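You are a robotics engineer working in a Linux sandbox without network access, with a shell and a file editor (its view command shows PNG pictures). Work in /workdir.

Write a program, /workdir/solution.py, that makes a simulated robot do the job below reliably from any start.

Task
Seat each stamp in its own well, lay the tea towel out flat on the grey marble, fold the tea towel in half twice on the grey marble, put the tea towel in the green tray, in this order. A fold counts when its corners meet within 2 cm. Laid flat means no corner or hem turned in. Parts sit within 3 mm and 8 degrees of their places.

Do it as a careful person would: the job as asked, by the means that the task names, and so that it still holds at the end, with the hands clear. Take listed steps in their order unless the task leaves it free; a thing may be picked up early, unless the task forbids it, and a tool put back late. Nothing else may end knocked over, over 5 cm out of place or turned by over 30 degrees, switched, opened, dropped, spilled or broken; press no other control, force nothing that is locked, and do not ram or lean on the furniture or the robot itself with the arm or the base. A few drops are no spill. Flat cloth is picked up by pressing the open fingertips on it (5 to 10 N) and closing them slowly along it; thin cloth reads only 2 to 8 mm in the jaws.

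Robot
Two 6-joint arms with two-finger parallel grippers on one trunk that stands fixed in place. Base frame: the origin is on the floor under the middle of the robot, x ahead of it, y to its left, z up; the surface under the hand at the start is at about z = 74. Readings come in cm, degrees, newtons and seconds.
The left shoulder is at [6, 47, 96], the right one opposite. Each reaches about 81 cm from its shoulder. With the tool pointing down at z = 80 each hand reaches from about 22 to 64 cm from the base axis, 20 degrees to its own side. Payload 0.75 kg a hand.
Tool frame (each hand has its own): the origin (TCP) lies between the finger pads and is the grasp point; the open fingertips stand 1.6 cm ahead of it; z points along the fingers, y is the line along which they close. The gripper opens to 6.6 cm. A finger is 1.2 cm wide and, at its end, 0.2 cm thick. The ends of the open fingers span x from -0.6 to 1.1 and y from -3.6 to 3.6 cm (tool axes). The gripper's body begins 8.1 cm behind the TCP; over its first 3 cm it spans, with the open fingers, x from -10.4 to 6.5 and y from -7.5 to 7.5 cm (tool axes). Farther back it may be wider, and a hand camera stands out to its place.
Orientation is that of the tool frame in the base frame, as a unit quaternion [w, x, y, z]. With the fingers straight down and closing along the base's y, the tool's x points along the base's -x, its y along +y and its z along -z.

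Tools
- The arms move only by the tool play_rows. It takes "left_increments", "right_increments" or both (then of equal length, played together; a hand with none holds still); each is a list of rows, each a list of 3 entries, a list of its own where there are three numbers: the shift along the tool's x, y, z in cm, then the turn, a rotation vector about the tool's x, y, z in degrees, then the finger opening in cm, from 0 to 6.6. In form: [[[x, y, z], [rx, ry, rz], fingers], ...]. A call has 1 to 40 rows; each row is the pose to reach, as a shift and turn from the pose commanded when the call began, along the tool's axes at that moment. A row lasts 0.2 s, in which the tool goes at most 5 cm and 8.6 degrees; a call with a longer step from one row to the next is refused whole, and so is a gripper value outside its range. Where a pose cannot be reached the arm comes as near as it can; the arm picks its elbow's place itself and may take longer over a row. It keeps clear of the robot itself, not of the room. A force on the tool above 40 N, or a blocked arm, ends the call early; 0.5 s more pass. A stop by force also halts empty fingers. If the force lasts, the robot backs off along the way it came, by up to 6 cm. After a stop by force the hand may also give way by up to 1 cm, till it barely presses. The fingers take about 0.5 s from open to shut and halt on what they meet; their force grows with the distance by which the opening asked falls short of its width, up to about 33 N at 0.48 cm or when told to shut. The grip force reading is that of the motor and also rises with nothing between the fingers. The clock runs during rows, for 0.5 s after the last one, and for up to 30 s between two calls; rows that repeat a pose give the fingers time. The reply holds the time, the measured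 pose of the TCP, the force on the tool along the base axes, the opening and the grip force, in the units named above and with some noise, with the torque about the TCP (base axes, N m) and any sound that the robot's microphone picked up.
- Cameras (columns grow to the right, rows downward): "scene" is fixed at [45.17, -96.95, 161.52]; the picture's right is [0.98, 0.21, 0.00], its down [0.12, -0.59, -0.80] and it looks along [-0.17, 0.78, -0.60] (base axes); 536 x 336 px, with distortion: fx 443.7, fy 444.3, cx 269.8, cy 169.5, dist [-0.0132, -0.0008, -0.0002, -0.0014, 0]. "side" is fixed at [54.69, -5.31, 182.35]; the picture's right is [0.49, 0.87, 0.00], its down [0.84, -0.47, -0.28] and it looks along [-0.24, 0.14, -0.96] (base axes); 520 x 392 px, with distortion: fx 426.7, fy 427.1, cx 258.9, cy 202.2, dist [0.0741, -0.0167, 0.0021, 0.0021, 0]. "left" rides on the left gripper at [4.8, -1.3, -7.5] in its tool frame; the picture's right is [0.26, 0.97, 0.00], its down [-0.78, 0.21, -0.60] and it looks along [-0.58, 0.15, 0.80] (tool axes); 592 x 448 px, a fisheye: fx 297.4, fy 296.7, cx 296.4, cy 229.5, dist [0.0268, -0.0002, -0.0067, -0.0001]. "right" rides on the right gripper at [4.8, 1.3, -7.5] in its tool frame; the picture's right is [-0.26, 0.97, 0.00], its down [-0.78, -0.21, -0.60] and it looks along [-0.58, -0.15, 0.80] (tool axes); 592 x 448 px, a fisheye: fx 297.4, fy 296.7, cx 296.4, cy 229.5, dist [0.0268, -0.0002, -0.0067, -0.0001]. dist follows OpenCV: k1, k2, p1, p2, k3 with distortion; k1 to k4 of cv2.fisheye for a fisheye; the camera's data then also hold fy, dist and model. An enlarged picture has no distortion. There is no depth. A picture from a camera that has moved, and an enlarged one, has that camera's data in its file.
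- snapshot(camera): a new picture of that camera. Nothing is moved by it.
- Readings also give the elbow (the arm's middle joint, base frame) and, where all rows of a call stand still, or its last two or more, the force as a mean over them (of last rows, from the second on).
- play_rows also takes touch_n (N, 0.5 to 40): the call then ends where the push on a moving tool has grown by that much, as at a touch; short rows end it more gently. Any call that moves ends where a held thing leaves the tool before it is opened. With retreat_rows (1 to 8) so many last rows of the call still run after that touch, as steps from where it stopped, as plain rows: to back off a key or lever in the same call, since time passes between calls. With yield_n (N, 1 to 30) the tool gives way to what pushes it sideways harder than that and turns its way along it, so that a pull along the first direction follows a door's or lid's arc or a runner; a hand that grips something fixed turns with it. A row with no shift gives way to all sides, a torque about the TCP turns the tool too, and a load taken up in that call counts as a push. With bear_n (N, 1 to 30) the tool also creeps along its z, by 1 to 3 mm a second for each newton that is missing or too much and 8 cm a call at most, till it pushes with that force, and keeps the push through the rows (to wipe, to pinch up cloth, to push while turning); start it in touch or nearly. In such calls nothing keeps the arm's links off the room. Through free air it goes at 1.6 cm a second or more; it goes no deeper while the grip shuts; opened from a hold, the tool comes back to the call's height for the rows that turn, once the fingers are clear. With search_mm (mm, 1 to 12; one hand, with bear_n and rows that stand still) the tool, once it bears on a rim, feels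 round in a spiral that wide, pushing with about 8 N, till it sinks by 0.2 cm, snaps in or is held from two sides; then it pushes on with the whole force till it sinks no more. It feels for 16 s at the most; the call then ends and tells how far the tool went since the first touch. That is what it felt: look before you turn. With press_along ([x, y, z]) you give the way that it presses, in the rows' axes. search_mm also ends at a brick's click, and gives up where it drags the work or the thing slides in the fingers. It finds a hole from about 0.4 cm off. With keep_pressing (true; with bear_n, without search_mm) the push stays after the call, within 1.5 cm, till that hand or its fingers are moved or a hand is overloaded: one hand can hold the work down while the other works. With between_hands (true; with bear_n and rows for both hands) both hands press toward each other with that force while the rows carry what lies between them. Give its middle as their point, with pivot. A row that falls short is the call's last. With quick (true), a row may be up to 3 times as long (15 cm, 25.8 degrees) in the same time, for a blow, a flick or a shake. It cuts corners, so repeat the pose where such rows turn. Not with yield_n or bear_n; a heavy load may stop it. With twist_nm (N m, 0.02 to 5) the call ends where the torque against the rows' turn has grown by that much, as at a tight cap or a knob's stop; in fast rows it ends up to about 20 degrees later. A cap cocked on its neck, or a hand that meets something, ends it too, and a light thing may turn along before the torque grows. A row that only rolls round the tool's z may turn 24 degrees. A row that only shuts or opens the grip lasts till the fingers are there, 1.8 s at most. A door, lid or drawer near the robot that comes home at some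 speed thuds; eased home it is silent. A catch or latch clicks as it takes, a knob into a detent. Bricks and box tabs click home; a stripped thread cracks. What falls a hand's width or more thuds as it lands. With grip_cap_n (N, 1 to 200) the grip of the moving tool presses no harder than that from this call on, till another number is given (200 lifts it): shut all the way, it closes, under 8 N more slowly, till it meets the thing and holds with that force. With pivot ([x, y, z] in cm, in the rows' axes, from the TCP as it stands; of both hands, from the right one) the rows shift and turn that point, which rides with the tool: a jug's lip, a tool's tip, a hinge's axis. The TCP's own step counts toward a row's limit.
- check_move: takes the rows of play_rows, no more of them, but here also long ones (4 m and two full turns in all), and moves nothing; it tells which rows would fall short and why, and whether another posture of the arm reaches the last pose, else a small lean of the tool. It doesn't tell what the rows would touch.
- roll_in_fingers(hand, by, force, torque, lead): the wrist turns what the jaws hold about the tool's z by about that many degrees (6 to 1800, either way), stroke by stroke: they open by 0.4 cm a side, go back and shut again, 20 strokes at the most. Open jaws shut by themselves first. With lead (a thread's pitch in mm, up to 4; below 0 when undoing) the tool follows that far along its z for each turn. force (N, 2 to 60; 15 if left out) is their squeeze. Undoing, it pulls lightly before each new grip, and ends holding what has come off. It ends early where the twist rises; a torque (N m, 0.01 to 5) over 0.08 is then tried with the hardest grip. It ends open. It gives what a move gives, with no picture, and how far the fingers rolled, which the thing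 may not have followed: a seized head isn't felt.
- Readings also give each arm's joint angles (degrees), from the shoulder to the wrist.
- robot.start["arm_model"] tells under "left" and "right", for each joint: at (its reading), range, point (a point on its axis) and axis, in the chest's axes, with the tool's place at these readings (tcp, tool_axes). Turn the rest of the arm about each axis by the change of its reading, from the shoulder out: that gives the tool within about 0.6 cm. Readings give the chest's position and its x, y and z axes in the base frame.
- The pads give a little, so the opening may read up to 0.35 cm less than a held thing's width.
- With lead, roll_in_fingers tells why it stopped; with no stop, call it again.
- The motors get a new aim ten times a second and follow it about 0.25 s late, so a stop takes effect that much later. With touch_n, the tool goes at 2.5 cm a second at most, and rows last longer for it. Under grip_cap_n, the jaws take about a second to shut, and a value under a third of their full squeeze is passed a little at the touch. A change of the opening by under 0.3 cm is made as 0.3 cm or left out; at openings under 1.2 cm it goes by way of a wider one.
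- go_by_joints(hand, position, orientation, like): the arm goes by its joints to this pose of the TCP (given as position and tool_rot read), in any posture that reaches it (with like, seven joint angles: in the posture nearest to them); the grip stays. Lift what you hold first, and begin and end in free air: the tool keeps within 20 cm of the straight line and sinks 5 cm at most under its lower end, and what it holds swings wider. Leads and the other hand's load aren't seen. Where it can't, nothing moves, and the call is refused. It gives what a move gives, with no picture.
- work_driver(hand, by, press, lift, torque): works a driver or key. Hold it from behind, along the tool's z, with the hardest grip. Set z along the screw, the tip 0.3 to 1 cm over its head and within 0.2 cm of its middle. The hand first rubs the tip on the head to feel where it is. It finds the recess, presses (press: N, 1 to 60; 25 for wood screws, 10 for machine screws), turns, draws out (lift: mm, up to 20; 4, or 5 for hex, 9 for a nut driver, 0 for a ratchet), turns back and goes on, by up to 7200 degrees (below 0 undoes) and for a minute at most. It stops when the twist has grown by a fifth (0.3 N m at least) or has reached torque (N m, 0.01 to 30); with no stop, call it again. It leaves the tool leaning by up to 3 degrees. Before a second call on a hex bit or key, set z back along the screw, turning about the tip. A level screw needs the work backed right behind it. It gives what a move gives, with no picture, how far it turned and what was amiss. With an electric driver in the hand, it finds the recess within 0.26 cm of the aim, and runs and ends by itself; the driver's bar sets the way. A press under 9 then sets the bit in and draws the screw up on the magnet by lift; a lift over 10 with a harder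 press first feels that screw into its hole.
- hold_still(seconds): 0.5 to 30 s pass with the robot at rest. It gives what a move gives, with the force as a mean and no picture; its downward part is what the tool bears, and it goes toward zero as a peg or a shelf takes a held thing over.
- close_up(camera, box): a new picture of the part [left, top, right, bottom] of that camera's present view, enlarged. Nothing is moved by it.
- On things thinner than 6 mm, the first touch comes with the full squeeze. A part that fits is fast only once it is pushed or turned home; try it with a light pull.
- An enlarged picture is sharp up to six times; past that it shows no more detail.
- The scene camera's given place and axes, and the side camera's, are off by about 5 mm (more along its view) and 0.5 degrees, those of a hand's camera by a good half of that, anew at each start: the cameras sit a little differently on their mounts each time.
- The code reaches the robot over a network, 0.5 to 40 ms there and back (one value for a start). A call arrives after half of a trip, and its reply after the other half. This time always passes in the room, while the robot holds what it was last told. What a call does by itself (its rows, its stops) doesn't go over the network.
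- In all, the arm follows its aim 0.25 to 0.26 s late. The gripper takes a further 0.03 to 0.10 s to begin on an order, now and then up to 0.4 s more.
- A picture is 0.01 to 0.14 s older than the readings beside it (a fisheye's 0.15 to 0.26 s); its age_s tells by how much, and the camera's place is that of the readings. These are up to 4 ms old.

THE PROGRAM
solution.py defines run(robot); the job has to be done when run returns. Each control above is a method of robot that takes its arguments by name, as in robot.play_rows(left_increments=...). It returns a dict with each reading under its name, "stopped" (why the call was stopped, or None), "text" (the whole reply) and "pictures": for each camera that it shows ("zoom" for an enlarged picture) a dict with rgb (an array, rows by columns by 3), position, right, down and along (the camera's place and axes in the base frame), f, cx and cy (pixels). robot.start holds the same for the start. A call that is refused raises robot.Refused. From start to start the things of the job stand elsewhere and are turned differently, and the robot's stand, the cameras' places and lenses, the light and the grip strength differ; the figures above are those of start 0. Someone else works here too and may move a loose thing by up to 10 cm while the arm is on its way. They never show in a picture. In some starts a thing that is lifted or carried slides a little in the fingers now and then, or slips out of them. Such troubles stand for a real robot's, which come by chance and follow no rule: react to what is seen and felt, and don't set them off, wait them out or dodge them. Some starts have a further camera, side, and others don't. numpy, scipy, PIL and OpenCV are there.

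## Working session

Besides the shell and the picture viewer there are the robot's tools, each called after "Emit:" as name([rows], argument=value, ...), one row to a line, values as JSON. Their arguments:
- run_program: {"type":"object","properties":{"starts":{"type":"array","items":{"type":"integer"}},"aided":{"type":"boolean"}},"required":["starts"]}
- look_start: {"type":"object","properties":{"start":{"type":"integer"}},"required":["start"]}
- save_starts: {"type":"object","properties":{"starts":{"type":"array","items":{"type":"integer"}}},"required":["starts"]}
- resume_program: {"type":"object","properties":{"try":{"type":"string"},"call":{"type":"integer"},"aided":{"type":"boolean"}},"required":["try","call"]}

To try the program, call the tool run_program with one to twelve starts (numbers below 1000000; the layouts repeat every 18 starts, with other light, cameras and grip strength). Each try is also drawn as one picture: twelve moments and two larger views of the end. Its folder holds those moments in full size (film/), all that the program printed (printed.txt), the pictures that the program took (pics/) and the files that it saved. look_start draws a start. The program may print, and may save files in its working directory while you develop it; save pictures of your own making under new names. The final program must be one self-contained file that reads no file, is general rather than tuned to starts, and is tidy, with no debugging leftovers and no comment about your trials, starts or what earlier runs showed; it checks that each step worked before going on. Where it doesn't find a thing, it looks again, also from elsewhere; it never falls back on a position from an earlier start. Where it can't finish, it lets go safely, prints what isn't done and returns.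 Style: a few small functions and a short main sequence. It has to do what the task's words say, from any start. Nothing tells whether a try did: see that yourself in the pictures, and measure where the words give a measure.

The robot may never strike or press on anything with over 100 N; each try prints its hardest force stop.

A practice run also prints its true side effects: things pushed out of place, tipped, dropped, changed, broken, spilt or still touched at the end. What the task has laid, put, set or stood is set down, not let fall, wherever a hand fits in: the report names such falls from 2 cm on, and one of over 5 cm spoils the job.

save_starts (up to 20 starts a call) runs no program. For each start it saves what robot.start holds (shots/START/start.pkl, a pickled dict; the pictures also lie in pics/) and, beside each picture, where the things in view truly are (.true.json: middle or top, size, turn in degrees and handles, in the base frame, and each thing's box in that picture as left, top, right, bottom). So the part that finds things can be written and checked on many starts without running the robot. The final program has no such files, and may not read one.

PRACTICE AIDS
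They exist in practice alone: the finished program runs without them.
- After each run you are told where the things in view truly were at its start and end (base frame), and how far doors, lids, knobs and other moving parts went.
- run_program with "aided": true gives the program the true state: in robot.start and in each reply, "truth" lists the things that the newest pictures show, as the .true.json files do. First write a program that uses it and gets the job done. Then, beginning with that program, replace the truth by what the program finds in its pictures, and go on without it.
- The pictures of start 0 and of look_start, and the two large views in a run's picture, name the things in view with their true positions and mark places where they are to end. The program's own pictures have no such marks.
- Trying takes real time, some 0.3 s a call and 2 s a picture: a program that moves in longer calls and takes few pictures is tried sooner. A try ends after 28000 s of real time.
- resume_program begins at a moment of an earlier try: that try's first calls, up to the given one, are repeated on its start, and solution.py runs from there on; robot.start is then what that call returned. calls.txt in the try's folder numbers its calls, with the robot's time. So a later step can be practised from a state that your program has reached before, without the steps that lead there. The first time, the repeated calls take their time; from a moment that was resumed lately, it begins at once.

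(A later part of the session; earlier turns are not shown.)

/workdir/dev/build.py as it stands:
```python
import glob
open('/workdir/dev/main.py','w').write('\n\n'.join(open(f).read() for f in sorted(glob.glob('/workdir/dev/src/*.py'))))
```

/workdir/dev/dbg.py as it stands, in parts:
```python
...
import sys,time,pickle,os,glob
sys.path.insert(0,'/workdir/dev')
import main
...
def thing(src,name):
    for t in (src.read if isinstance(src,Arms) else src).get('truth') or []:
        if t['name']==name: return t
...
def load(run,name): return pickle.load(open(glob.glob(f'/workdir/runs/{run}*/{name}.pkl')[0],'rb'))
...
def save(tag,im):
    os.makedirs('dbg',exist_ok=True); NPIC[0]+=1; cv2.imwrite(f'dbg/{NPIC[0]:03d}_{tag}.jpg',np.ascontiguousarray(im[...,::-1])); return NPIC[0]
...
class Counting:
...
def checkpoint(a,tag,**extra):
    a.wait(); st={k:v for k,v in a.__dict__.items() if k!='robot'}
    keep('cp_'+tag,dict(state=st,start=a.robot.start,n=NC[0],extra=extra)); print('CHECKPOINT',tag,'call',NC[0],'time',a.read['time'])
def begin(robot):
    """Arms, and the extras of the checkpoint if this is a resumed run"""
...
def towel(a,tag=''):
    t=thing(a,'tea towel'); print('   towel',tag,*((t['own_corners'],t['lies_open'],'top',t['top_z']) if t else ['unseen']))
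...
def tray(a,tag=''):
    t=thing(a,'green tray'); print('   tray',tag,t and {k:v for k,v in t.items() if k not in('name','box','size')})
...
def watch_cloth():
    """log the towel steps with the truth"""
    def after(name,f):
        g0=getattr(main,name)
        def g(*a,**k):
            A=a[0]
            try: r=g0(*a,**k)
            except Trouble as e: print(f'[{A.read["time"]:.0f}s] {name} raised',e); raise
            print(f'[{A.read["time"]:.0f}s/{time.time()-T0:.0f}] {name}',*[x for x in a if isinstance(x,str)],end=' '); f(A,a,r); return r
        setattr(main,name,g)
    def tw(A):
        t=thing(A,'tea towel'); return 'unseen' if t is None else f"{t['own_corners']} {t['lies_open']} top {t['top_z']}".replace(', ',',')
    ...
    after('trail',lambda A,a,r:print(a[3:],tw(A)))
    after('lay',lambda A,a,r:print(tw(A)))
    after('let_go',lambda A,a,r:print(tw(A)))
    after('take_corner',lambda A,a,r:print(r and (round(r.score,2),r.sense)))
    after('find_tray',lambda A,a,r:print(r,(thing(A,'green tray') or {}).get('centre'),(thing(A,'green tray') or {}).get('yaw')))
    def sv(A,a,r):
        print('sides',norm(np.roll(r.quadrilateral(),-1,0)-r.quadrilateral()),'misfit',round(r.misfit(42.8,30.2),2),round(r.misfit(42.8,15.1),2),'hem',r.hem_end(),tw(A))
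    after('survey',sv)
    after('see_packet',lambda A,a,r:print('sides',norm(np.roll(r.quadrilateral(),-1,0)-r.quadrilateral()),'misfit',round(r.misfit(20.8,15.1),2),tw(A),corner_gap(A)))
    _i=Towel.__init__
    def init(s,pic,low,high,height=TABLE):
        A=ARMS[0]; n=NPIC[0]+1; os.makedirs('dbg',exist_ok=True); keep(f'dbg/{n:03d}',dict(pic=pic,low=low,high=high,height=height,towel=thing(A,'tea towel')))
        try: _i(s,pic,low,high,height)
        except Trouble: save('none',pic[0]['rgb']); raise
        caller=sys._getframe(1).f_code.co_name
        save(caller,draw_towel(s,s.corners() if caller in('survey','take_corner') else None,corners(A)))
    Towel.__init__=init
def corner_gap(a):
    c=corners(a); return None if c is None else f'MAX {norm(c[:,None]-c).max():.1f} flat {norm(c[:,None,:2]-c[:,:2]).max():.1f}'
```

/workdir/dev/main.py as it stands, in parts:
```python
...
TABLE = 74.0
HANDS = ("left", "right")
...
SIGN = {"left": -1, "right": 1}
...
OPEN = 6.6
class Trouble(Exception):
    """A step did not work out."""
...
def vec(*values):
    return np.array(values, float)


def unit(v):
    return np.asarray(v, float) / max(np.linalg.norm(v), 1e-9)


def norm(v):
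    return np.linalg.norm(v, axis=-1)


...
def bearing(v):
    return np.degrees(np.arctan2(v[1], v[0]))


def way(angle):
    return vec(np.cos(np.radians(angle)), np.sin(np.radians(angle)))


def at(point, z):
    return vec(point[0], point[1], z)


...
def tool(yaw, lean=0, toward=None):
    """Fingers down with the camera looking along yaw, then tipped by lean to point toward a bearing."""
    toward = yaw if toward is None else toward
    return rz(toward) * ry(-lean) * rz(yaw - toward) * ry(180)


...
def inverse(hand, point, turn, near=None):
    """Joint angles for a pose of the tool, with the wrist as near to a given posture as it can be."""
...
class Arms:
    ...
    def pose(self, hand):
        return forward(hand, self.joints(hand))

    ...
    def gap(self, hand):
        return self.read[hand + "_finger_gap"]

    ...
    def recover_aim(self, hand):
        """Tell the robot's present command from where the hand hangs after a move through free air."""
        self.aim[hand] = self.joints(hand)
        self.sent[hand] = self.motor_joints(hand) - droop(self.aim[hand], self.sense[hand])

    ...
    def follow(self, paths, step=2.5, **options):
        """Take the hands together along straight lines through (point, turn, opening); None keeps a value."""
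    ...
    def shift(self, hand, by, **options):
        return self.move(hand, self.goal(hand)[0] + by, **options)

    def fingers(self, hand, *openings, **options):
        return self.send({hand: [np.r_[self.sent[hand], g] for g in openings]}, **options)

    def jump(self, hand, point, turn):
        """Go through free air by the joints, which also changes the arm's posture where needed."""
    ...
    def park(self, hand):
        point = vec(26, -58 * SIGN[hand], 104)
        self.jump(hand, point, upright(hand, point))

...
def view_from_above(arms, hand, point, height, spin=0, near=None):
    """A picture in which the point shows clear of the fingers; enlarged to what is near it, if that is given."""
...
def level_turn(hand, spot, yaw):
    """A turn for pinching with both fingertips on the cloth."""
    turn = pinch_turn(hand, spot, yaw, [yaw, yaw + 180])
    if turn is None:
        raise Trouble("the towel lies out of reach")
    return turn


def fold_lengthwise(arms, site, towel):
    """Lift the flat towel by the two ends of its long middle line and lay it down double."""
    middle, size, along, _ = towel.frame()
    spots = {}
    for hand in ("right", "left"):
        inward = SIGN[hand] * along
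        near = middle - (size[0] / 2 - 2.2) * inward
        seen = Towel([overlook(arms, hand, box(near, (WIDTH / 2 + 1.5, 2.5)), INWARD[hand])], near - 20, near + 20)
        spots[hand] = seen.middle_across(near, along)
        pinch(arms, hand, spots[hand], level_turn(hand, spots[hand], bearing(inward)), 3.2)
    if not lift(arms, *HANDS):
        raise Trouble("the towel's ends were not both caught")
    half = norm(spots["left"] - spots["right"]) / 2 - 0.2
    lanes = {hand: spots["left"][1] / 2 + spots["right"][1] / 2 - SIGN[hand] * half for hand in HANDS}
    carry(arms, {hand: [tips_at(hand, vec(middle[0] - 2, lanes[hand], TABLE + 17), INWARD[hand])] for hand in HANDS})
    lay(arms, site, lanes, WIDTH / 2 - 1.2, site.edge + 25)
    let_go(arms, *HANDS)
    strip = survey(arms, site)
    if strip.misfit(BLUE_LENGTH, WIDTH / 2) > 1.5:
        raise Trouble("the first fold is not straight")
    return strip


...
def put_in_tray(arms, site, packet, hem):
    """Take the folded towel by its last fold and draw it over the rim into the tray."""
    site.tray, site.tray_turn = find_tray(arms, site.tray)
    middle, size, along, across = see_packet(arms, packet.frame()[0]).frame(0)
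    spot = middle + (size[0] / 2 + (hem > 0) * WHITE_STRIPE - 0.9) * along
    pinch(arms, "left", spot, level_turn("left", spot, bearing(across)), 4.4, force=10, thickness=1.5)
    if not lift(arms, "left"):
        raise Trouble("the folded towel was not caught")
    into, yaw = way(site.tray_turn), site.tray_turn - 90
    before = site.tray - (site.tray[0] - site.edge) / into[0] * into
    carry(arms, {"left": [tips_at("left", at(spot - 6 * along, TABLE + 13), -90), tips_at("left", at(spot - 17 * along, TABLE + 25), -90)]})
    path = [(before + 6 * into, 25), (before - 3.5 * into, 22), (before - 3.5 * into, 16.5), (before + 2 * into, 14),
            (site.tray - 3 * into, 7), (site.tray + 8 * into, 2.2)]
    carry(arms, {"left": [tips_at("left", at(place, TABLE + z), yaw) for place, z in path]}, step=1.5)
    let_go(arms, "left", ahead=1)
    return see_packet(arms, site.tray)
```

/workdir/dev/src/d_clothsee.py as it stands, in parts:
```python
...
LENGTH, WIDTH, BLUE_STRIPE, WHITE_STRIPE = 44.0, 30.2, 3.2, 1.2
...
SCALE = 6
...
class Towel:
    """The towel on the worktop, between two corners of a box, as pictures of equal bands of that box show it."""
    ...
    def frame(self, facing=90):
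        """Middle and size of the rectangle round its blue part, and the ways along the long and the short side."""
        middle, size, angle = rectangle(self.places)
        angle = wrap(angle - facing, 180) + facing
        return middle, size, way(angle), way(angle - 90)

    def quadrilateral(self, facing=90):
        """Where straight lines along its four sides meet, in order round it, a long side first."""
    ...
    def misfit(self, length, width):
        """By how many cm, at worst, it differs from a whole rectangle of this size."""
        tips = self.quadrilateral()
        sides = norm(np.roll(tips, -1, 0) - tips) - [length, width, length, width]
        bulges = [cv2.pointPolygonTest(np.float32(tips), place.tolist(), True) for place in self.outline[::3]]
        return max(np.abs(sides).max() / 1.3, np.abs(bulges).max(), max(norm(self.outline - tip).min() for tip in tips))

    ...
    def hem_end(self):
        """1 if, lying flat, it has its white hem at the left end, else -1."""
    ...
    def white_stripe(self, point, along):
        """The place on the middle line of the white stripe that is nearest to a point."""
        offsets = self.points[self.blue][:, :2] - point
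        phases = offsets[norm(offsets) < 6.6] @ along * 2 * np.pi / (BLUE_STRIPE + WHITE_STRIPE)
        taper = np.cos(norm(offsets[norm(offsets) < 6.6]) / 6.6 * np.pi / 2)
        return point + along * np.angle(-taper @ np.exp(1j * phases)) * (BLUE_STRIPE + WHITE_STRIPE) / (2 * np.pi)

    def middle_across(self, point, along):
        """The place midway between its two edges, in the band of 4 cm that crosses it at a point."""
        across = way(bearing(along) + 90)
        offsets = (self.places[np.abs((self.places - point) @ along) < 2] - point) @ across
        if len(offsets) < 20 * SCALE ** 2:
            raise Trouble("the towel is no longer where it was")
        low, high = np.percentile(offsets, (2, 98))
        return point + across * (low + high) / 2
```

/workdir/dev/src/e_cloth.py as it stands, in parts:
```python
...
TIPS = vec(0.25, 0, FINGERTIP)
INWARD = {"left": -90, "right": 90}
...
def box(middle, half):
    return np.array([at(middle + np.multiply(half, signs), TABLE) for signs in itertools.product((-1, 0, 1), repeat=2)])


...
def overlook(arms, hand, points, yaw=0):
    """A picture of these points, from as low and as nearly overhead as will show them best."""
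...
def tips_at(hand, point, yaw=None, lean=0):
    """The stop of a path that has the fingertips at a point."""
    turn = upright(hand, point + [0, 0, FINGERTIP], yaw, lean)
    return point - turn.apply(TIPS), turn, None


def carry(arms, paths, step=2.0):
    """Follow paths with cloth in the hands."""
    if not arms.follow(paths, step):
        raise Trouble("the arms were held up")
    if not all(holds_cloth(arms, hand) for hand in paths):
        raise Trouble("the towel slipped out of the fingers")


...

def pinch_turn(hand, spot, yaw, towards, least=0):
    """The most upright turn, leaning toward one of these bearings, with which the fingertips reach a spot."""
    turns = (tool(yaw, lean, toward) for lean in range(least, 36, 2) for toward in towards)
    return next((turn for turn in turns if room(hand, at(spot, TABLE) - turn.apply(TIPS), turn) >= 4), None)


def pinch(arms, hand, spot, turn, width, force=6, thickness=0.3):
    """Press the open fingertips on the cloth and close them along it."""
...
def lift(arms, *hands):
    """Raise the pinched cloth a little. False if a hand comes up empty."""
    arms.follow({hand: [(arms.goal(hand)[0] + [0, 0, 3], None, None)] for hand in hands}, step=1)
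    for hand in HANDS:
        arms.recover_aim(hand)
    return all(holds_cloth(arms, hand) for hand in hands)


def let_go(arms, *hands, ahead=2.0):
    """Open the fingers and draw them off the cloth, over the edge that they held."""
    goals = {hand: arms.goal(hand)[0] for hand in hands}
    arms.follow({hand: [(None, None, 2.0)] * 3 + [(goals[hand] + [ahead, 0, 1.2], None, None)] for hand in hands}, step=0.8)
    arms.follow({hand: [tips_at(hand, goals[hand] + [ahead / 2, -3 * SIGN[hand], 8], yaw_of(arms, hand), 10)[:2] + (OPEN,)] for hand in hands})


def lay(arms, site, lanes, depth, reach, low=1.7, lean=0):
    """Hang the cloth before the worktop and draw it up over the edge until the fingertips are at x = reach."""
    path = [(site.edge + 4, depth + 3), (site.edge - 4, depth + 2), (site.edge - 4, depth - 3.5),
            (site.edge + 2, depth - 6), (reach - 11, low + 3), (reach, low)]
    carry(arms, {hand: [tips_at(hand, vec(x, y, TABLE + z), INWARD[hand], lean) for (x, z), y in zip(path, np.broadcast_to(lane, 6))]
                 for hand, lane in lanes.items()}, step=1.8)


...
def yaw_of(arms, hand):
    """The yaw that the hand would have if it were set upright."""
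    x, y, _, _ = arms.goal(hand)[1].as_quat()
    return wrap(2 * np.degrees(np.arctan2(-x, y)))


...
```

View /tmp/a.png

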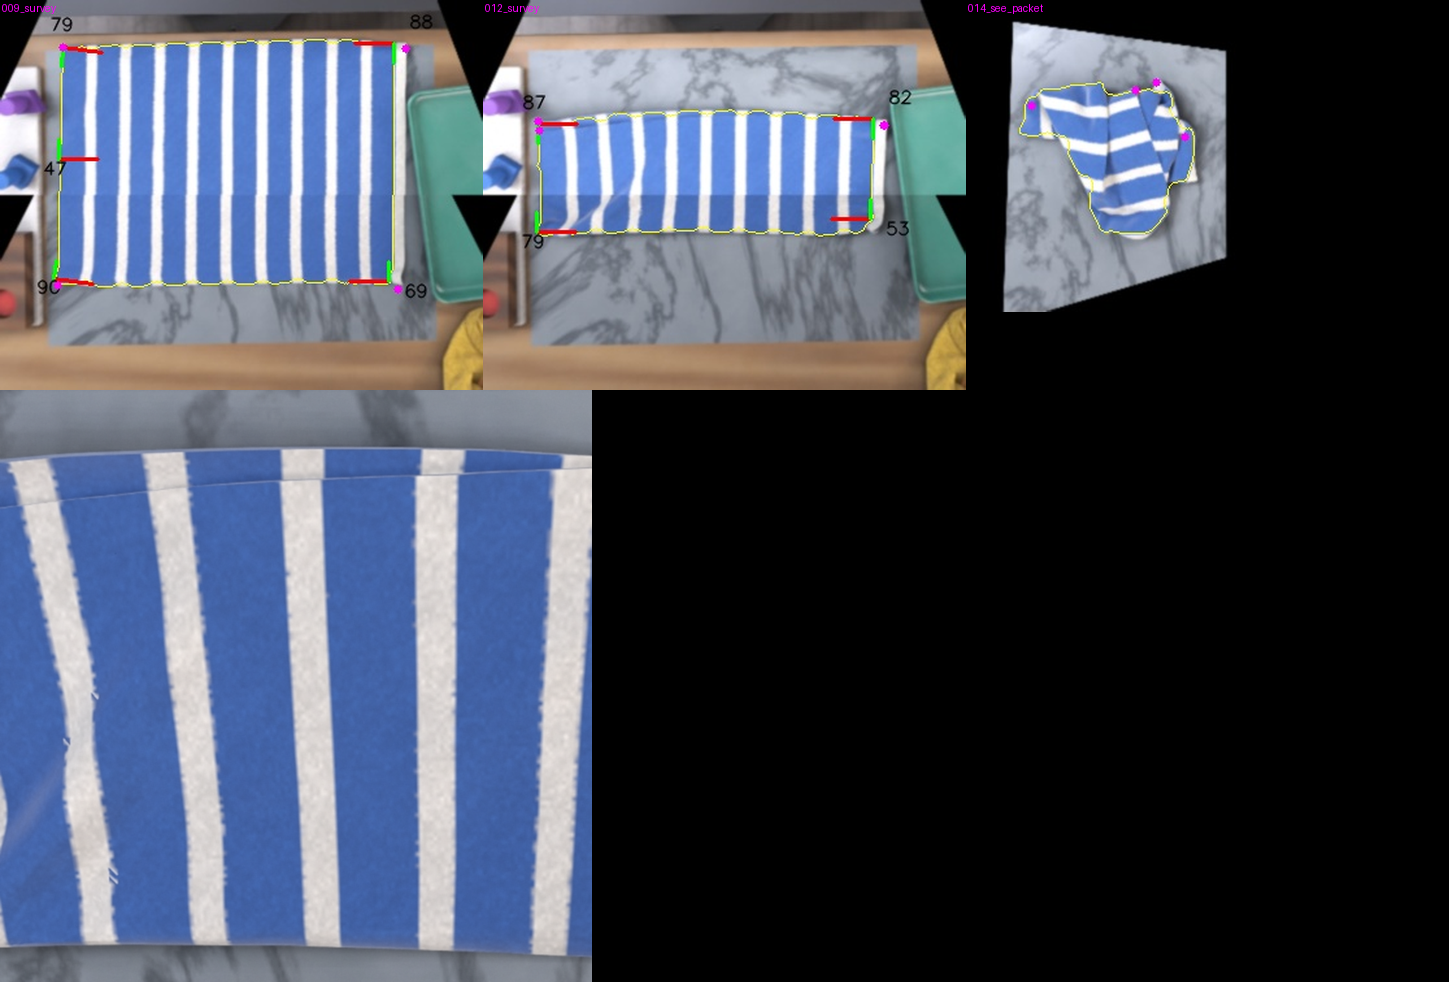

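```bash
cd /workdir; cat dev/src/c_stamps.py; sed -n 1,30p dev/src/b_stampsee.py
```

```text
def colour_spots(picture):
    """Name and place of each patch that has a stamp's colour and about its size."""
    eye = picture["position"]
    points = grid(eye - 35, eye + 35, RIM, 5)
    label = tints(redraw(picture, points))
    spots = []
    for index, name in enumerate(STAMPS):
        parts, count = ndimage.label(ndimage.binary_opening(label == index, np.ones((3, 3))))
        for part in range(1, count + 1):
            patch = points[parts == part]
            if 2.5 < len(patch) / 25 < 30 and np.ptp(patch, axis=0).max() < 9 and norm(patch.mean(0) - eye) < 1.7 * (eye[2] - RIM):
                spots.append((name, patch.mean(0)))
    return spots


def holder_among(spots):
    """The pose of the holder that puts most wells at spots of their colours; None unless five are."""
    best, most = None, 4.0
    for (one, here), (two, there) in itertools.combinations(spots, 2):
        if one != two:
            turn = bearing(there - here) - bearing(np.subtract(STAMPS[two][2], STAMPS[one][2]))
            holder = np.r_[here - rz(turn).apply(at(STAMPS[one][2], 0)), wrap(turn), 0, 0]
            score = sum(max(0, 1 - (norm(place - well_place(holder, name)) / 2) ** 2) for name, place in spots)
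            if score > most:
                best, most = holder, score
    return best


def around(point, reach, height=STAMP_HEIGHT):
    return point[:3] + list(itertools.product((-reach, reach), (-reach, reach), (0, height)))


# ---------------------------------------------------------------- seating the stamps

STAMP_HAND = "right"
GRASP_HEIGHT = 3.3
CARRY_HEIGHT = WELL_FLOOR + STAMP_HEIGHT + 0.9


def view_from_above(arms, hand, point, height, spin=0, near=None):
    """A picture in which the point shows clear of the fingers; enlarged to what is near it, if that is given."""
    yaw = heading(hand, point) + spin
    place = at(point[:2] + 1.5 * way(yaw), height)
    turn = upright(hand, place, yaw)
    if norm(arms.goal(hand)[0] - place) > 25:
        arms.jump(hand, place, turn)
    else:
        arms.follow({hand: [(at(arms.goal(hand)[0], max(arms.goal(hand)[0][2], 84)), None, None), (place, turn, None)]})
    return arms.look(hand, near)


def measure_holder(arms, holder, empty):
    """Pose of the holder from a close look at its empty wells; None if it is not about there."""
    picture = view_from_above(arms, STAMP_HAND, holder, 93, 0, around(holder, 10, 0))
    for _ in range(3):
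        holder, fit = see_wells(picture, holder, empty, (2, 2, 0.02, 10, 0.01, 0.01))
    return holder if fit > 0.5 else None


def find_holder(arms, empty, last=None):
    """Pose of the holder: where it last was, or else sought along the worktop."""
    holder = None if last is None else measure_holder(arms, last, empty)
    for y in (-22, -8, -36, 6):
        if holder is None:
            rough = holder_among(colour_spots(view_from_above(arms, STAMP_HAND, vec(43, y), 99, 60)))
            holder = None if rough is None else measure_holder(arms, rough, empty)
    if holder is None:
        raise Trouble("the stamp holder was not found")
    return holder


def loose_stamps(arms, holder, wanted):
    """Rough places of the stamps on and about the board, from as many views as it takes to see the wanted one."""
    board, places = holder[:3] - [13, 0, 0], {}
    for offset, spin in (((0, 0), 0), ((0, -7), 60), ((4, 10), -30), ((12, 0), 0), ((0, -14), 0), ((-3, 16), 0)):
        spots = colour_spots(view_from_above(arms, STAMP_HAND, board[:2] + offset, 99, spin))
        for name, place in sorted(spots, key=lambda spot: norm(spot[1] - board)):
            if norm(place - well_place(holder, name)) > 2.5 and np.abs(place - board).max() < 21:
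                places.setdefault(name, place)
        if wanted in places:
            break
    return places


def measure_stamp(arms, name, place):
    """Pose of a standing stamp from a close look."""
    for _ in range(2):
        guess = vec(*place[:2], BOARD, 0, 0, 0)
        picture = view_from_above(arms, STAMP_HAND, place, 85.5, 0, around(guess, 4))
        place, fit = see_stamp(picture, name, guess, (3, 3, 1, 30, 1, 1), any_turn=True)
        if fit > 0.5 and norm((place - guess)[:2]) < 1.5:
            if abs(place[2] - BOARD) < 0.45 and norm(place[4:]) < 4:
                place = see_stamp(picture, name, vec(*place[:2], BOARD, place[3], 0, 0), (1, 1, 0.01, 10, 0.01, 0.01))[0]
            return place
        if fit < 0.3:
            break
    raise Trouble(f"the {name} stamp was not seen standing where it was expected")


def grasp_turn(name, stamp, holder):
    """How to take the stamp so that the hand also reaches the well with the stamp lined up."""
    well, period = well_place(holder, name), STAMPS[name][1]
    twist = wrap(holder[3] - stamp[3], period)
    twists = (0, 30, -30) if period == 1 else (twist, twist - np.sign(twist) * period)
    for lean, spin, twist in itertools.product((0, 10, 15, 20, 25, 30), (0, 25, -25, 50, -50), twists):
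        placing = tool(heading(STAMP_HAND, well) + spin, lean)
        taking = rz(-twist) * placing
        poses = [(at(place, z), turn) for place, turn in ((stamp, taking), (well, placing)) for z in (78, 85)]
        if all(room(STAMP_HAND, *pose) > 6 and inverse(STAMP_HAND, *pose)[4] > 15 for pose in poses):
            return taking, twist
    raise Trouble(f"the {name} stamp is out of reach")


def take_stamp(arms, name, stamp, turn):
    """Grip the knob and lift the stamp clear of the others; gives the tool's pose at the grip."""
    hand, knob = STAMP_HAND, stamp[:3] + [0, 0, GRASP_HEIGHT]
    arms.follow({hand: [(knob + [0, 0, 5], turn, 3.8), (knob + [0, 0, 3.2], None, None)]})
    if not arms.sink(hand, knob):
        raise Trouble(f"the fingers met something over the {name} stamp")
    arms.fingers(hand, 3.0, 2.4, 0, 0)
    grasp = arms.pose(hand)
    if abs(arms.gap(hand) - 2 * KNOB) > 0.5 or not arms.move(hand, at(knob, CARRY_HEIGHT + GRASP_HEIGHT), step=1.5):
        raise Trouble(f"the {name} stamp did not stay in the fingers")
    return grasp


def ridden(pose, old, new):
    """Pose of a thing after the tool that holds it has gone from one pose to another."""
    turn = new[1] * old[1].inv()
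    whole = turn * Rot.from_rotvec(np.radians([pose[4], pose[5], 0])) * rz(pose[3])
    up = whole.apply([0, 0, 1])
    tilt = np.arccos(np.clip(up[2], -1, 1)) * unit([-up[1], up[0], 0])
    spin = bearing((Rot.from_rotvec(-tilt) * whole).apply([1, 0, 0]))
    return np.r_[new[0] + turn.apply(pose[:3] - old[0]), spin, np.degrees(tilt[:2])]


def tool_for(pose, held, point, spin):
    """Pose of the tool that stands a thing, seen at a pose with the tool at held, upright at a point."""
    turn = rz(spin) * Rot.from_rotvec(-np.radians([pose[4], pose[5], 0]))
    return point + turn.apply(held[0] - pose[:3]), turn * held[1]


def inspect_held(arms, name, stamp, held, twist, well):
    """Carry the stamp to where it hides its well from the camera, and see how it sits in the fingers."""
    hand = STAMP_HAND
    point, turn = tool_for(stamp, held, at(well, CARRY_HEIGHT), twist)
    sight = carried(arms.camera(hand), arms.pose(hand), (point, turn))["position"] - at(well, CARRY_HEIGHT)
    point = point + at(sight, 0) * (CARRY_HEIGHT - WELL_FLOOR) / sight[2]
    arms.follow({hand: [(at(arms.goal(hand)[0], point[2]), None, None), (point, turn, None)]}, step=2)
    arms.wait()
    guess, held = ridden(stamp, held, arms.pose(hand)), arms.pose(hand)
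    if arms.gap(hand) < KNOB:
        raise Trouble(f"the {name} stamp slipped out of the fingers")
    return (*see_stamp(arms.look(hand, around(guess, 3.2)), name, guess, (1, 1, 0.2, 10, 0.5, 0.5), fingers=held), held)


def press_home(arms, seat, turn):
    """Lower the held stamp until the tool is at seat. False if it meets something above that."""
    hand, hover = STAMP_HAND, seat + [0, 0, RIM - WELL_FLOOR + 0.35]
    arms.move(hand, seat + [0, 0, 4.5], turn)
    if arms.sink(hand, hover) and arms.lower_onto(hand, hover, turn):
        arms.shift(hand, seat - hover - [0, 0, 0.25], step=0.3)
    return arms.pose(hand)[0][2] < seat[2] + 0.45 and arms.gap(hand) > KNOB


def let_go_stamp(arms):
    arms.fingers(STAMP_HAND, 2.4, 3.2, 3.2)
    arms.shift(STAMP_HAND, vec(0, 0, 5), step=1.5)
    arms.fingers(STAMP_HAND, OPEN)


def seat_stamp(arms, name, stamp, holder, spare):
    """Put a stamp into its well; if it will not go in, stand it at the spare place."""
    hand, well = STAMP_HAND, well_place(holder, name)
    turn, twist = grasp_turn(name, stamp, holder)
    taken = held = take_stamp(arms, name, stamp, turn)
    for _ in range(2):
        stamp, fit, held = inspect_held(arms, name, stamp, held, twist, well)
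        twist = wrap(holder[3] - stamp[3], STAMPS[name][1])
        if fit > 0.5 and press_home(arms, *tool_for(stamp, held, at(well, WELL_FLOOR), twist)):
            return let_go_stamp(arms)
    point = at(spare, BOARD + GRASP_HEIGHT)
    arms.follow({hand: [(at(arms.goal(hand)[0], held[0][2]), None, None), (at(point, held[0][2]), taken[1], None),
                        (point + [0, 0, 3], None, None)]})
    arms.sink(hand, point - [0, 0, 0.3])
    raise Trouble(f"the {name} stamp did not go into its well")


def is_seated(arms, name, holder):
    guess = np.r_[at(well_place(holder, name), WELL_FLOOR), holder[3:]]
    picture = view_from_above(arms, STAMP_HAND, guess, 86, 0, around(guess, 3.5))
    stamp, fit = see_stamp(picture, name, guess, (1, 1, 1, 10, 1, 1), sunk=True)
    return fit > 0.5 and norm((stamp - guess)[:2]) < 0.45 and stamp[2] < WELL_FLOOR + 0.5 and norm(stamp[4:]) < 6


def seat_stamps(arms):
    """Seat every stamp; gives the names of those that are not."""
    todo, places, first, holder = list(STAMPS), {}, {}, None
    for name in list(STAMPS) * 4:
        if name not in todo:
            continue
        holder = find_holder(arms, todo, holder)
        try:
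            if name not in places:
                places = {**places, **loose_stamps(arms, holder, name)}
            stamp = measure_stamp(arms, name, places.pop(name, well_place(holder, name)))
            seat_stamp(arms, name, stamp, holder, first.setdefault(name, stamp))
            if is_seated(arms, name, holder):
                todo.remove(name)
        except Trouble as trouble:
            print(f"{trouble}; looking again")
            let_go_stamp(arms)
            holder = None
    return todo
# ---------------------------------------------------------------- seeing stamps and wells

def ring(rx, ry_, count=24, start=0):
    return way(start + np.arange(count) * 360 / count).T * [rx, ry_]


# name: outline of the foot as it lies in its well, the turn after which it looks the same, the well in the holder
STAMPS = {
    "oblong": (ring(1.71, 2.99, 4, 45), 180, (-2.8, -6.4)),
    "three-sided": (ring(2.485, 2.485, 3), 120, (-3.1, 6.2)),
    "round": (ring(1.75, 1.75), 1, (2.7, 7.5)),
    "square": (ring(2.205, 2.205, 4, 45), 90, (2.7, 2.5)),
    "six-sided": (ring(1.95, 1.95, 6, 30), 60, (2.7, -2.5)),
    "oval": (ring(2.17, 1.355), 180, (2.7, -7.5)),
    "diamond": (ring(1.68, 2.58, 4), 180, (-2.8, 0)),
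}
# logarithms of red and of blue over green, in shade and in glare
TINTS = {
    "oblong": [(0.44, 0.1), (0.25, 0.13)],
    "three-sided": [(0.55, -0.8), (0.4, -0.58)],
    "round": [(0.9, -0.1), (0.7, -0.03)],
    "square": [(-0.37, 0.4)],
    "six-sided": [(0.18, -0.95), (0.0, -0.55)],
    "oval": [(-0.46, -0.45), (-0.35, -0.33)],
    "diamond": [(0.37, 0.52)],
    "other": [(0, 0), (0.08, -0.06), (0.19, -0.2), (0.3, -0.17), (0.25, -0.38), (-0.58, 0.1)],
}
BOARD, RIM, WELL_FLOOR = TABLE + 1.0, TABLE + 2.7, TABLE + 1.8
FOOT, STAMP_HEIGHT, KNOB, CLEARANCE = 1.18, 4.27, 1.05, 0.1
```

```bash
cd /workdir; cp -r dev/src dev/src_053; python3 - <<'E'
import re
p='/workdir/dev/src/d_clothsee.py'; s=open(p).read()
i=s.index('    def middle_across')
s=s[:i]+'''    def end_of(self, point, out):
        """Where a line from a point leaves it."""
        band = self.places[np.abs((self.places - point) @ way(bearing(out) + 90)) < 2.2]
        if len(band) < 5 * SCALE ** 2:
            raise Trouble("the towel is no longer where it was")
        return point + out * np.percentile((band - point) @ out, 99)
'''
open(p,'w').write(s)
p='/workdir/dev/src/e_cloth.py'; s=open(p).read()
s=s.replace('def lay(arms, site, lanes, depth, reach, low=1.7, lean=0):','def lay(arms, site, lanes, depth, reach, low=1.7, lean=0):').replace("TABLE + z), INWARD[hand], lean) for (x, z), y in zip(path, np.broadcast_to(lane, 6))]\n                 for hand, lane in lanes.items()}, step=1.8)","TABLE + z), yaw_of(arms, hand), lean) for x, z in path] for hand, y in lanes.items()}, step=1.8)").replace('vec(x, y, TABLE + z), yaw_of','vec(x, y, TABLE + z), yaw_of')
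open(p,'w').write(s)
E
cat > dev/src/f_fold.py <<'E'
# ---------------------------------------------------------------- folding the towel

FOLD = dict(width=4.2, force=9, raise_=1.0, carry=9, lean=45, inside=1.7, outside=1.4)


def level_turn(hand, spot, yaw, toward, least=0):
    """A turn for pinching with both fingertips on the cloth."""
    turn = pinch_turn(hand, spot, yaw, [toward], least)
    if turn is None:
        raise Trouble("the towel lies out of reach")
    return turn


def in_right_reach(site, spot, line):
    return spot[0] > site.edge + 6.5 and pinch_turn("right", spot, line, [line], most=12) is not None


def slide_into_reach(arms, site, near, far):
    """While the left hand holds the far end of a line, push its near end to where the right hand can pinch it."""
    middle, span = (near + far) / 2, norm(far - near)
    goal = next(spot for spot in np.linspace(near, vec(site.edge + 11, 2), 20) if in_right_reach(site, spot - [0.5, -1.5], bearing(middle - spot)))
    arms.fingers("right", 0)
    arms.jump("right", *tips_at("right", at(near, TABLE + 10))[:2])
    arms.follow({"right": [tips_at("right", at(near, TABLE + z)) for z in (2, -0.2)]}, step=1.2)
    spots = np.linspace(near, goal, 5)[1:]
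    arms.follow({"right": [tips_at("right", at(spot, TABLE - 0.2)) for spot in spots],
                 "left": [tips_at("left", at(spot + span * unit(middle - spot), TABLE + 1.2), bearing(middle - spot)) for spot in spots]}, step=1.2)
    arms.follow({"right": [(arms.goal("right")[0] + [0, 0, 3], None, None), (None, None, OPEN)]})
    return goal, goal + span * unit(middle - goal)


def fold(arms, site, near, far, depth, width, force, find_again, reach):
    """Lift the towel by the two ends of its middle line and lay it down double."""
    line, lean = bearing(far - near), 12 if norm(far - near) < 22 else 0
    arms.jump("left", *tips_at("left", at(far, TABLE + 10), line)[:2])
    pinch(arms, "left", far, level_turn("left", far, line, line + 180, lean), width, force)
    arms.shift("left", vec(0, 0, FOLD["raise_"]))
    arms.recover_aim("left")
    if not in_right_reach(site, near, line):
        near, far = slide_into_reach(arms, site, near, far)
        line = bearing(far - near)
        near = find_again(Towel([view_from_above(arms, "right", near, 88, 0, box(near, 8))], near - 10, near + 10), near, way(line))
    else:
        arms.jump("right", *tips_at("right", at(near - 4 * way(line), TABLE + 8), line, lean)[:2])
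    pinch(arms, "right", near, level_turn("right", near, line, line, lean / 2), width, force)
    if not lift(arms, *HANDS):
        raise Trouble("the towel's ends were not both caught")
    middle, half = (near + far) / 2, norm(far - near) / 2 - 0.2
    end = vec(site.edge + 10, site.low + half + 3.6)
    stages = [(middle + share * (end - middle), line + share * (90 - line), TABLE + z)
              for share, z in ((0, depth * 0.6), (0, depth + 1), (0.5, depth + 2), (1, depth + 2))]
    carry(arms, {hand: [tips_at(hand, at(spot - SIGN[hand] * half * way(turn), z), turn, lean) for spot, turn, z in stages] for hand in HANDS})
    lay(arms, site, {hand: end[1] - SIGN[hand] * half for hand in HANDS}, depth - 1.2, reach, lean=lean)
    let_go(arms, *HANDS)


def fold_across(arms, site, towel):
    """Bring the short edges of the flat towel together."""
    middle, _, along, across = towel.frame()
    hem = towel.hem_end()

    def on_middle(seen, spot, forward, end=-1):
        side = way(bearing(forward) + 90)
        spot = seen.white_stripe(spot - hem * WHITE_STRIPE / 2 * side, side) + hem * WHITE_STRIPE / 2 * side
        return seen.end_of(spot, end * forward) - end * 2.2 * forward
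    near, far = (on_middle(towel, middle + hem * WHITE_STRIPE / 2 * along + end * 12 * across, across, end) for end in (-1, 1))
    fold(arms, site, near, far, LENGTH / 2, 3.4, 6, on_middle, site.edge + 26.5)
    return see_folded(arms, site, vec(site.edge + 17, site.low + 16), (LENGTH / 2 - WHITE_STRIPE, WIDTH))


def fold_along(arms, site, half):
    """Fold the doubled towel once more, square to its first fold."""
    a, b, c, d = half.quadrilateral()
    far, near = sorted([(a + b) / 2, (c + d) / 2], key=lambda spot: -spot[0])
    forward = unit(far - near)
    fold(arms, site, near + 1.8 * forward, far - 2.0 * forward, WIDTH / 2, FOLD["width"], FOLD["force"], lambda seen, spot, forward: spot, site.edge + 25)
    return see_folded(arms, site, vec(site.edge + 19, site.low + 12), (WIDTH / 2, LENGTH / 2 - WHITE_STRIPE))


def see_folded(arms, site, near, size):
    arms.park("right")
    picture = overlook(arms, "left", box(near, np.divide(size, 2) + 2))
    return Towel([picture], np.maximum(near - 20, [0, site.low - 1]), near + 20, TABLE + 0.3)


def put_in_tray(arms, site, packet):
    """Take the folded towel by its last fold and draw it over the rim into the tray."""
    middle, size, along, across = packet.frame()
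    inside, outside = FOLD["inside"], FOLD["outside"]
    spot = packet.end_of(middle, across) + (outside - inside) / 2 * across
    line = bearing(across)
    pinch(arms, "left", spot, level_turn("left", spot, line - 90, line - 90), inside + outside, force=8, thickness=0.8)
    if not lift(arms, "left"):
        raise Trouble("the folded towel was not caught")
    into = way(site.tray_turn + 90)
    path = [(spot + [2, 5], 3, 25), (spot + [-1, 15], 3, 65), (site.tray - 19 * into, FOLD["carry"], 85 + site.tray_turn),
            (site.tray - 7 * into, FOLD["carry"], 90 + site.tray_turn), (site.tray, 6, 90 + site.tray_turn)]
    carry(arms, {"left": [tips_at("left", at(place, TABLE + z), turn - 90) for place, z, turn in path]}, step=1.5)
    turn = tool(site.tray_turn, FOLD["lean"], site.tray_turn - 90)
    carry(arms, {"left": [(at(site.tray + 6 * into, TABLE + 2.2) - turn.apply(TIPS), turn, None)]}, step=1.2)
    arms.follow({"left": [(None, None, 2.0)] * 3 + [(arms.goal("left")[0] - turn.apply([0, 0, 6]), None, None)]}, step=1)
E
sed -i 's/def pinch_turn(hand, spot, yaw, towards, least=0):/def pinch_turn(hand, spot, yaw, towards, least=0, most=34):/; s/for lean in range(least, 36, 2) for toward in towards/for lean in np.arange(least, most + 1, 2) for toward in towards/' dev/src/e_cloth.py
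grep -n "def lay" -A6 dev/src/e_cloth.py
python3 dev/build.py
python3 - <<'E'
p='/workdir/dev/dbg.py'; s=open(p).read()
s=s.replace("""    after('see_packet',lambda A,a,r:print('sides',norm(np.roll(r.quadrilateral(),-1,0)-r.quadrilateral()),'misfit',round(r.misfit(20.8,15.1),2),tw(A),corner_gap(A)))""",
"""    after('see_folded',lambda A,a,r:print('sides',norm(np.roll(r.quadrilateral(),-1,0)-r.quadrilateral()),'misfit',round(r.misfit(max(a[3]),min(a[3])),2),tw(A),corner_gap(A)))
    after('slide_into_reach',lambda A,a,r:print(r,tw(A)))""")
s=s.replace("f'MAX {norm(c[:,None]-c).max():.1f} flat {norm(c[:,None,:2]-c[:,:2]).max():.1f}'","f'MAX {norm(c[:,None]-c).max():.1f} 01/23 {norm(c[0]-c[1]):.1f} {norm(c[2]-c[3]):.1f} 03/12 {norm(c[0]-c[3]):.1f} {norm(c[1]-c[2]):.1f}'")
s+='''
def watch_carry():
    g0=main.carry
    def g(a,paths,*x,**k):
        g0(a,paths,*x,**k); t=thing(a,'tea towel'); print('     carried',[(a.pose(h)[0].round(1).tolist(),a.gap(h)) for h in paths],t and str(t['own_corners']).replace(', ',','))
    main.carry=g
def flat_state(a,site,run,n):
    d=pickle.load(open(f'/workdir/runs/{run}/dbg/{n:03d}.pkl','rb')); return Towel(d['pic'],d['low'],d['high'],d['height'])
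'''
open(p,'w').write(s)
E
cat > solution.py <<'E'
import sys; sys.path.insert(0,'/workdir/dev')
from dbg import *
def run(robot):
    a,cp=begin(robot); site=cp['site']; tag=cp['tag']
    if tag=='flat': seen=flat_state(a,site,'052_start5',9)
    else: seen=cp['seen']
    watch_cloth(); watch_carry()
    try:
        if tag=='flat':
            seen=main.fold_across(a,site,seen); tag='half'; checkpoint(a,tag,site=site,seen=seen)
        if tag=='half':
            seen=main.fold_along(a,site,seen); tag='packet'; checkpoint(a,tag,site=site,seen=seen)
        main.put_in_tray(a,site,seen); tray(a)
        pic=overlook(a,'left',box(site.tray,(14,11)),-90); save('end',pic['rgb']); towel(a); print(corner_gap(a))
    except (Trouble,robot.Refused) as e:
        print('FAILED',repr(e))
    except Exception:
        import traceback; print(traceback.format_exc())
E
python3 - <<'E'
import sys; sys.path.insert(0,'/workdir/dev')
from dbg import *
T=flat_state(None,None,'052_start5',9)
middle,_,along,across=T.frame(); hem=T.hem_end(); print(middle,along,across,hem)
def on_middle(seen, spot, forward, end=-1):
    side = way(bearing(forward) + 90)
    spot = seen.white_stripe(spot - hem * WHITE_STRIPE / 2 * side, side) + hem * WHITE_STRIPE / 2 * side
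    return seen.end_of(spot, end * forward) - end * 2.2 * forward
print([on_middle(T, middle + hem * WHITE_STRIPE / 2 * along + end * 12 * across, across, end) for end in (-1, 1)])
E
```

```text
136:def lay(arms, site, lanes, depth, reach, low=1.7, lean=0):
137-    """Hang the cloth before the worktop and draw it up over the edge until the fingertips are at x = reach."""
138-    path = [(site.edge + 4, depth + 3), (site.edge - 4, depth + 2), (site.edge - 4, depth - 3.5),
139-            (site.edge + 2, depth - 6), (reach - 11, low + 3), (reach, low)]
140-    carry(arms, {hand: [tips_at(hand, vec(x, y, TABLE + z), yaw_of(arms, hand), lean) for x, z in path] for hand, y in lanes.items()}, step=1.8)
141-
142-
[36.33 13.33] [0. 1.] [1. 0.] 1
[array([23.37, 14.31]), array([49.3 , 14.05])]
```

```bash
cd /workdir; python3 - <<'E'
p='/workdir/dev/src/f_fold.py'; s=open(p).read()
old=s[s.index('    arms.fingers("right", 0)\n'):s.index('    arms.follow({"right": [(arms.goal("right")[0] + [0, 0, 3]')]
new='''    inset = max(site.edge + 6 - near[0], 0)
    right, left = ([spot + length * unit(middle - spot) for spot in np.linspace(near, goal, 5)] for length in (inset, span))
    arms.fingers("right", 0)
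    arms.jump("right", *tips_at("right", at(right[0], TABLE + 10))[:2])
    arms.follow({"right": [tips_at("right", at(right[0], TABLE + z)) for z in (2, -0.2)]}, step=1.2)
    arms.follow({"right": [tips_at("right", at(spot, TABLE - 0.2)) for spot in right],
                 "left": [tips_at("left", at(spot, TABLE + 1.2), bearing(spot - middle)) for spot in left]}, step=1.2)
'''
s=s.replace(old,new); open(p,'w').write(s)
E
python3 dev/build.py; python3 - <<'E'
import sys; sys.path.insert(0,'/workdir/dev')
from dbg import *
class S: edge=20
for near,far in ((vec(23.4,14.3),vec(49.3,14)),(vec(26,13),vec(52,13)),(vec(26,23),vec(52,23))):
    middle=(near+far)/2
    goal = next(spot for spot in np.linspace(near, vec(31, 2), 20) if in_right_reach(S, spot - [0.5, -1.5], bearing(middle - spot)))
    print(goal,bearing(middle-goal), inverse('left',*tips_at('left',at(goal+26*unit(middle-goal),75.2),bearing(middle-goal))[:2]))
for x,z in ((24,100),(16,100),(16,90),(35,79),(46,76)):
  for y in (12,20,30): print(x,y,inverse('left',*tips_at('left',vec(x,y,z),90,12)[:2]))
E
```

```text
[27.4   7.83] 35.243380133670335 [29.29 42.37 82.89 -0.   54.74 64.53]
[28.11  8.37] 23.03135286975075 [31.51 51.77 64.02 -0.   64.21 54.54]
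[29.16  9.74] 53.42223891503447 [ 22.64  32.15 103.35  -0.    44.5   76.06]
24 12 [ 62.59  -1.7  101.4    0.04  68.3  152.58]
24 20 [ 56.02 -14.54 114.96   0.06  67.58 146.01]
24 30 [ 42.85 -29.64 127.12   0.11  70.52 132.82]
16 12 [ 73.93  -7.2  107.58   0.03  67.62 163.92]
16 20 [ 69.47 -21.64 121.2    0.05  68.45 159.46]
16 30 [ 59.05 -40.5  133.51   0.1   74.98 149.03]
16 12 [ 73.93  -0.58 120.48   0.03  48.1  163.91]
16 20 [ 69.47 -14.35 135.32   0.06  47.03 159.43]
16 30 [ 59.05 -34.37 150.1    0.13  52.28 148.98]
35 12 [ 50.13  26.15 106.13   0.08  35.72 140.07]
35 20 [ 42.65  18.33 120.2    0.13  29.46 132.55]
35 30 [ 29.95  10.56 133.43   0.22  24.   119.76]
46 12 [ 40.96  41.04  84.86   0.07  42.1  130.92]
46 20 [ 33.75  33.9   99.08   0.1   35.03 123.67]
46 30 [ 22.69  27.68 111.38   0.15  28.94 112.57]
```

Emit:
resume_program(try="052_start5", call=145, aided=true)

```text
start 5: the program ran to its end; ended at 307 s after 34 calls; force stops 0; side effects: none; picture: runs/054_start5/film.png
truly, at the start (base frame, cm): round biscuit stamp middle [28.0, -28.7, 77.2], turned -90.0 degrees; square biscuit stamp middle [37.0, -12.3, 77.2], turned -32.0 degrees; six-sided biscuit stamp middle [28.0, -21.5, 77.2], turned -75.0 degrees; oval biscuit stamp middle [34.5, -21.5, 77.2], turned -40.0 degrees; three-sided biscuit stamp middle [35.0, -29.0, 77.2], turned -125.0 degrees; diamond biscuit stamp middle [28.3, -11.5, 77.2], turned 63.0 degrees; oblong biscuit stamp middle [40.7, -21.5, 77.2], turned -80.0 degrees; tea towel middle [40.1, 14.5, 75.9], its own corners [[42.6, 0.1, 74.1], [46.3, 14.8, 74.1], [33.3, 25.6, 74.1], [31.4, 11.6, 74.2]], 23% lying open; grey marble top [41.0, 15.0, 74.0], turned -90.0 degrees; towel tray top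 [40.1, 47.7, 74.4], turned -83.0 degrees; drying board middle [40.5, -21.5, 74.5], turned -90.0 degrees; stamp holder middle [50.8, -21.5, 75.8], turned -90.0 degrees; skinning box front clip middle [37.0, -35.1, 74.6], turned to 0.0 degrees (shut 0.0, open 90.0); green tray middle [40.1, 47.7, 75.1], turned -83.0 degrees; skinning box lid middle [37.0, -42.5, 75.7], turned -180.0 degrees; skinning box right clip middle [26.7, -42.5, 74.6], turned to 0.0 degrees (shut 0.0, open 90.0)
truly, at the end (base frame, cm): round biscuit stamp middle [28.0, -28.7, 77.2], turned -90.0 degrees; square biscuit stamp middle [37.0, -12.3, 77.2], turned -32.0 degrees; six-sided biscuit stamp middle [28.0, -21.5, 77.2], turned -75.0 degrees; oval biscuit stamp middle [34.5, -21.5, 77.2], turned -40.0 degrees; three-sided biscuit stamp middle [35.0, -29.0, 77.2], turned -125.0 degrees; diamond biscuit stamp middle [28.3, -11.5, 77.2], turned 63.0 degrees; oblong biscuit stamp middle [40.7, -21.5, 77.2], turned -80.0 degrees; tea towel middle [36.5, 7.2, 74.2], its own corners [[25.5, -8.3, 74.1], [25.7, -7.9, 74.1], [26.5, 23.4, 74.6], [26.3, 22.9, 74.8]], 50% lying open; grey marble top [41.0, 15.0, 74.0], turned -90.0 degrees; towel tray top [40.1, 47.7, 74.4], turned -83.0 degrees; grid middle [30.5, -64.0, 76.4], turned -90.0 degrees; stamp holder middle [50.8, -21.5, 75.8], turned -90.0 degrees; drying board middle [40.5, -21.5, 74.5], turned -90.0 degrees; skinning box back clip middle [37.0, -49.8, 74.6], turned to 0.0 degrees (shut 0.0, open 90.0); skinning box right clip middle [26.7, -42.5, 74.6], turned to 0.0 degrees (shut 0.0, open 90.0); skinning box middle [46.0, -64.0, 77.5], turned -90.0 degrees
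truly, parts that move: skinning box front clip turns from 0 (shut) to 90 (open) degrees: 0 at the start, 0 to 0 on the way, 0 at the end; skinning box right clip turns from 0 (shut) to 90 (open) degrees: 0 at the start, 0 to 0 on the way, 0 at the end; skinning box back clip turns from 0 (shut) to 90 (open) degrees: 0 at the start, 0 to 0 on the way, 0 at the end; skinning box left clip turns from 0 (shut) to 90 (open) degrees: 0 at the start, 0 to 0 on the way, 0 at the end
```

```bash
cd /workdir; r=$(ls -d runs/* | tail -1); echo $r; cut -c1-250 $r/log.txt; ls $r/dbg
```

```text
runs/054_start5
resumed /workdir/runs/052_start5/cp_flat.pkl
[254s/40] pinch left spot [49.3 14.1] miss [ 0.1 -0.1  0.1] lean 1 w 3.4 gap 0.24 nearest c3 20.0
[265s/77] slide_into_reach (array([26.75,  8.48]), array([49.04, 21.73])) [[18.7,30.4,72.9],[34.1,-9.8,74.2],[61.3,4.3,74.1],[48.4,37.7,74.5]] 0.9 top 76.6
[281s/131] pinch right spot [25.8  9.9] miss [-0.1  0.3  0.3] lean 9 w 3.4 gap 0.27 nearest c0 20.2
[282s/137] lift left right True [0.24, 0.27] [[18.4,29.0,72.9],[33.2,-8.2,74.2],[61.0,5.2,74.1],[47.5,38.2,74.5]] 0.86 top 79.6
     carried [([29.4, 20.1, 99.8], 0.24), ([29.5, -5.6, 99.5], 0.27)] [[31.5,-7.5,77.1],[31.7,-7.1,77.2],[28.7,23.2,77.5],[27.7,22.9,77.5]]
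     carried [([45.9, 19.8, 77.7], 0.24), ([45.8, -6.0, 77.1], 0.27)] [[25.5,-8.3,74.1],[25.7,-7.9,74.1],[26.5,23.4,74.6],[26.3,22.9,74.8]]
[294s/190] lay [[25.5,-8.3,74.1],[25.7,-7.9,74.1],[26.5,23.4,74.6],[26.3,22.9,74.8]] 0.48 top 77.3
[298s/200] let_go left right [[25.5,-8.3,74.1],[25.7,-7.9,74.1],[26.5,23.4,74.6],[26.3,22.9,74.8]] 0.5 top 75.3
[304s/210] see_folded sides [31.16 20.83 31.14 20.79] misfit 0.74 [[25.5,-8.3,74.1],[25.7,-7.9,74.1],[26.5,23.4,74.6],[26.3,22.9,74.8]] 0.5 top 75.3 MAX 31.7 01/23 0.4 0.6 03/12 31.2 31.3
CHECKPOINT half call 178 time 305.1
FAILED Trouble('the towel lies out of reach')
001.pkl
001_fold.jpg
002.pkl
002_see_folded.jpg
```

```bash
cd /workdir; python3 - <<'E'
p='/workdir/dev/src/f_fold.py'; s=open(p).read()
s=s.replace('level_turn("left", far, line, line + 180, lean)','level_turn("left", far, line, line)')
s=s.replace("""    stages = [(middle + share * (end - middle), line + share * (90 - line), TABLE + z)
              for share, z in""","""    stages = [(middle + share * (end - middle), line + share * (90 - line), TABLE + z, share * lean)
              for share, z in""")
s=s.replace("z), turn, lean) for spot, turn, z in stages]","z), turn, tilt) for spot, turn, z, tilt in stages]")
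open(p,'w').write(s)
E
python3 dev/build.py
```

```text
(no output)
```

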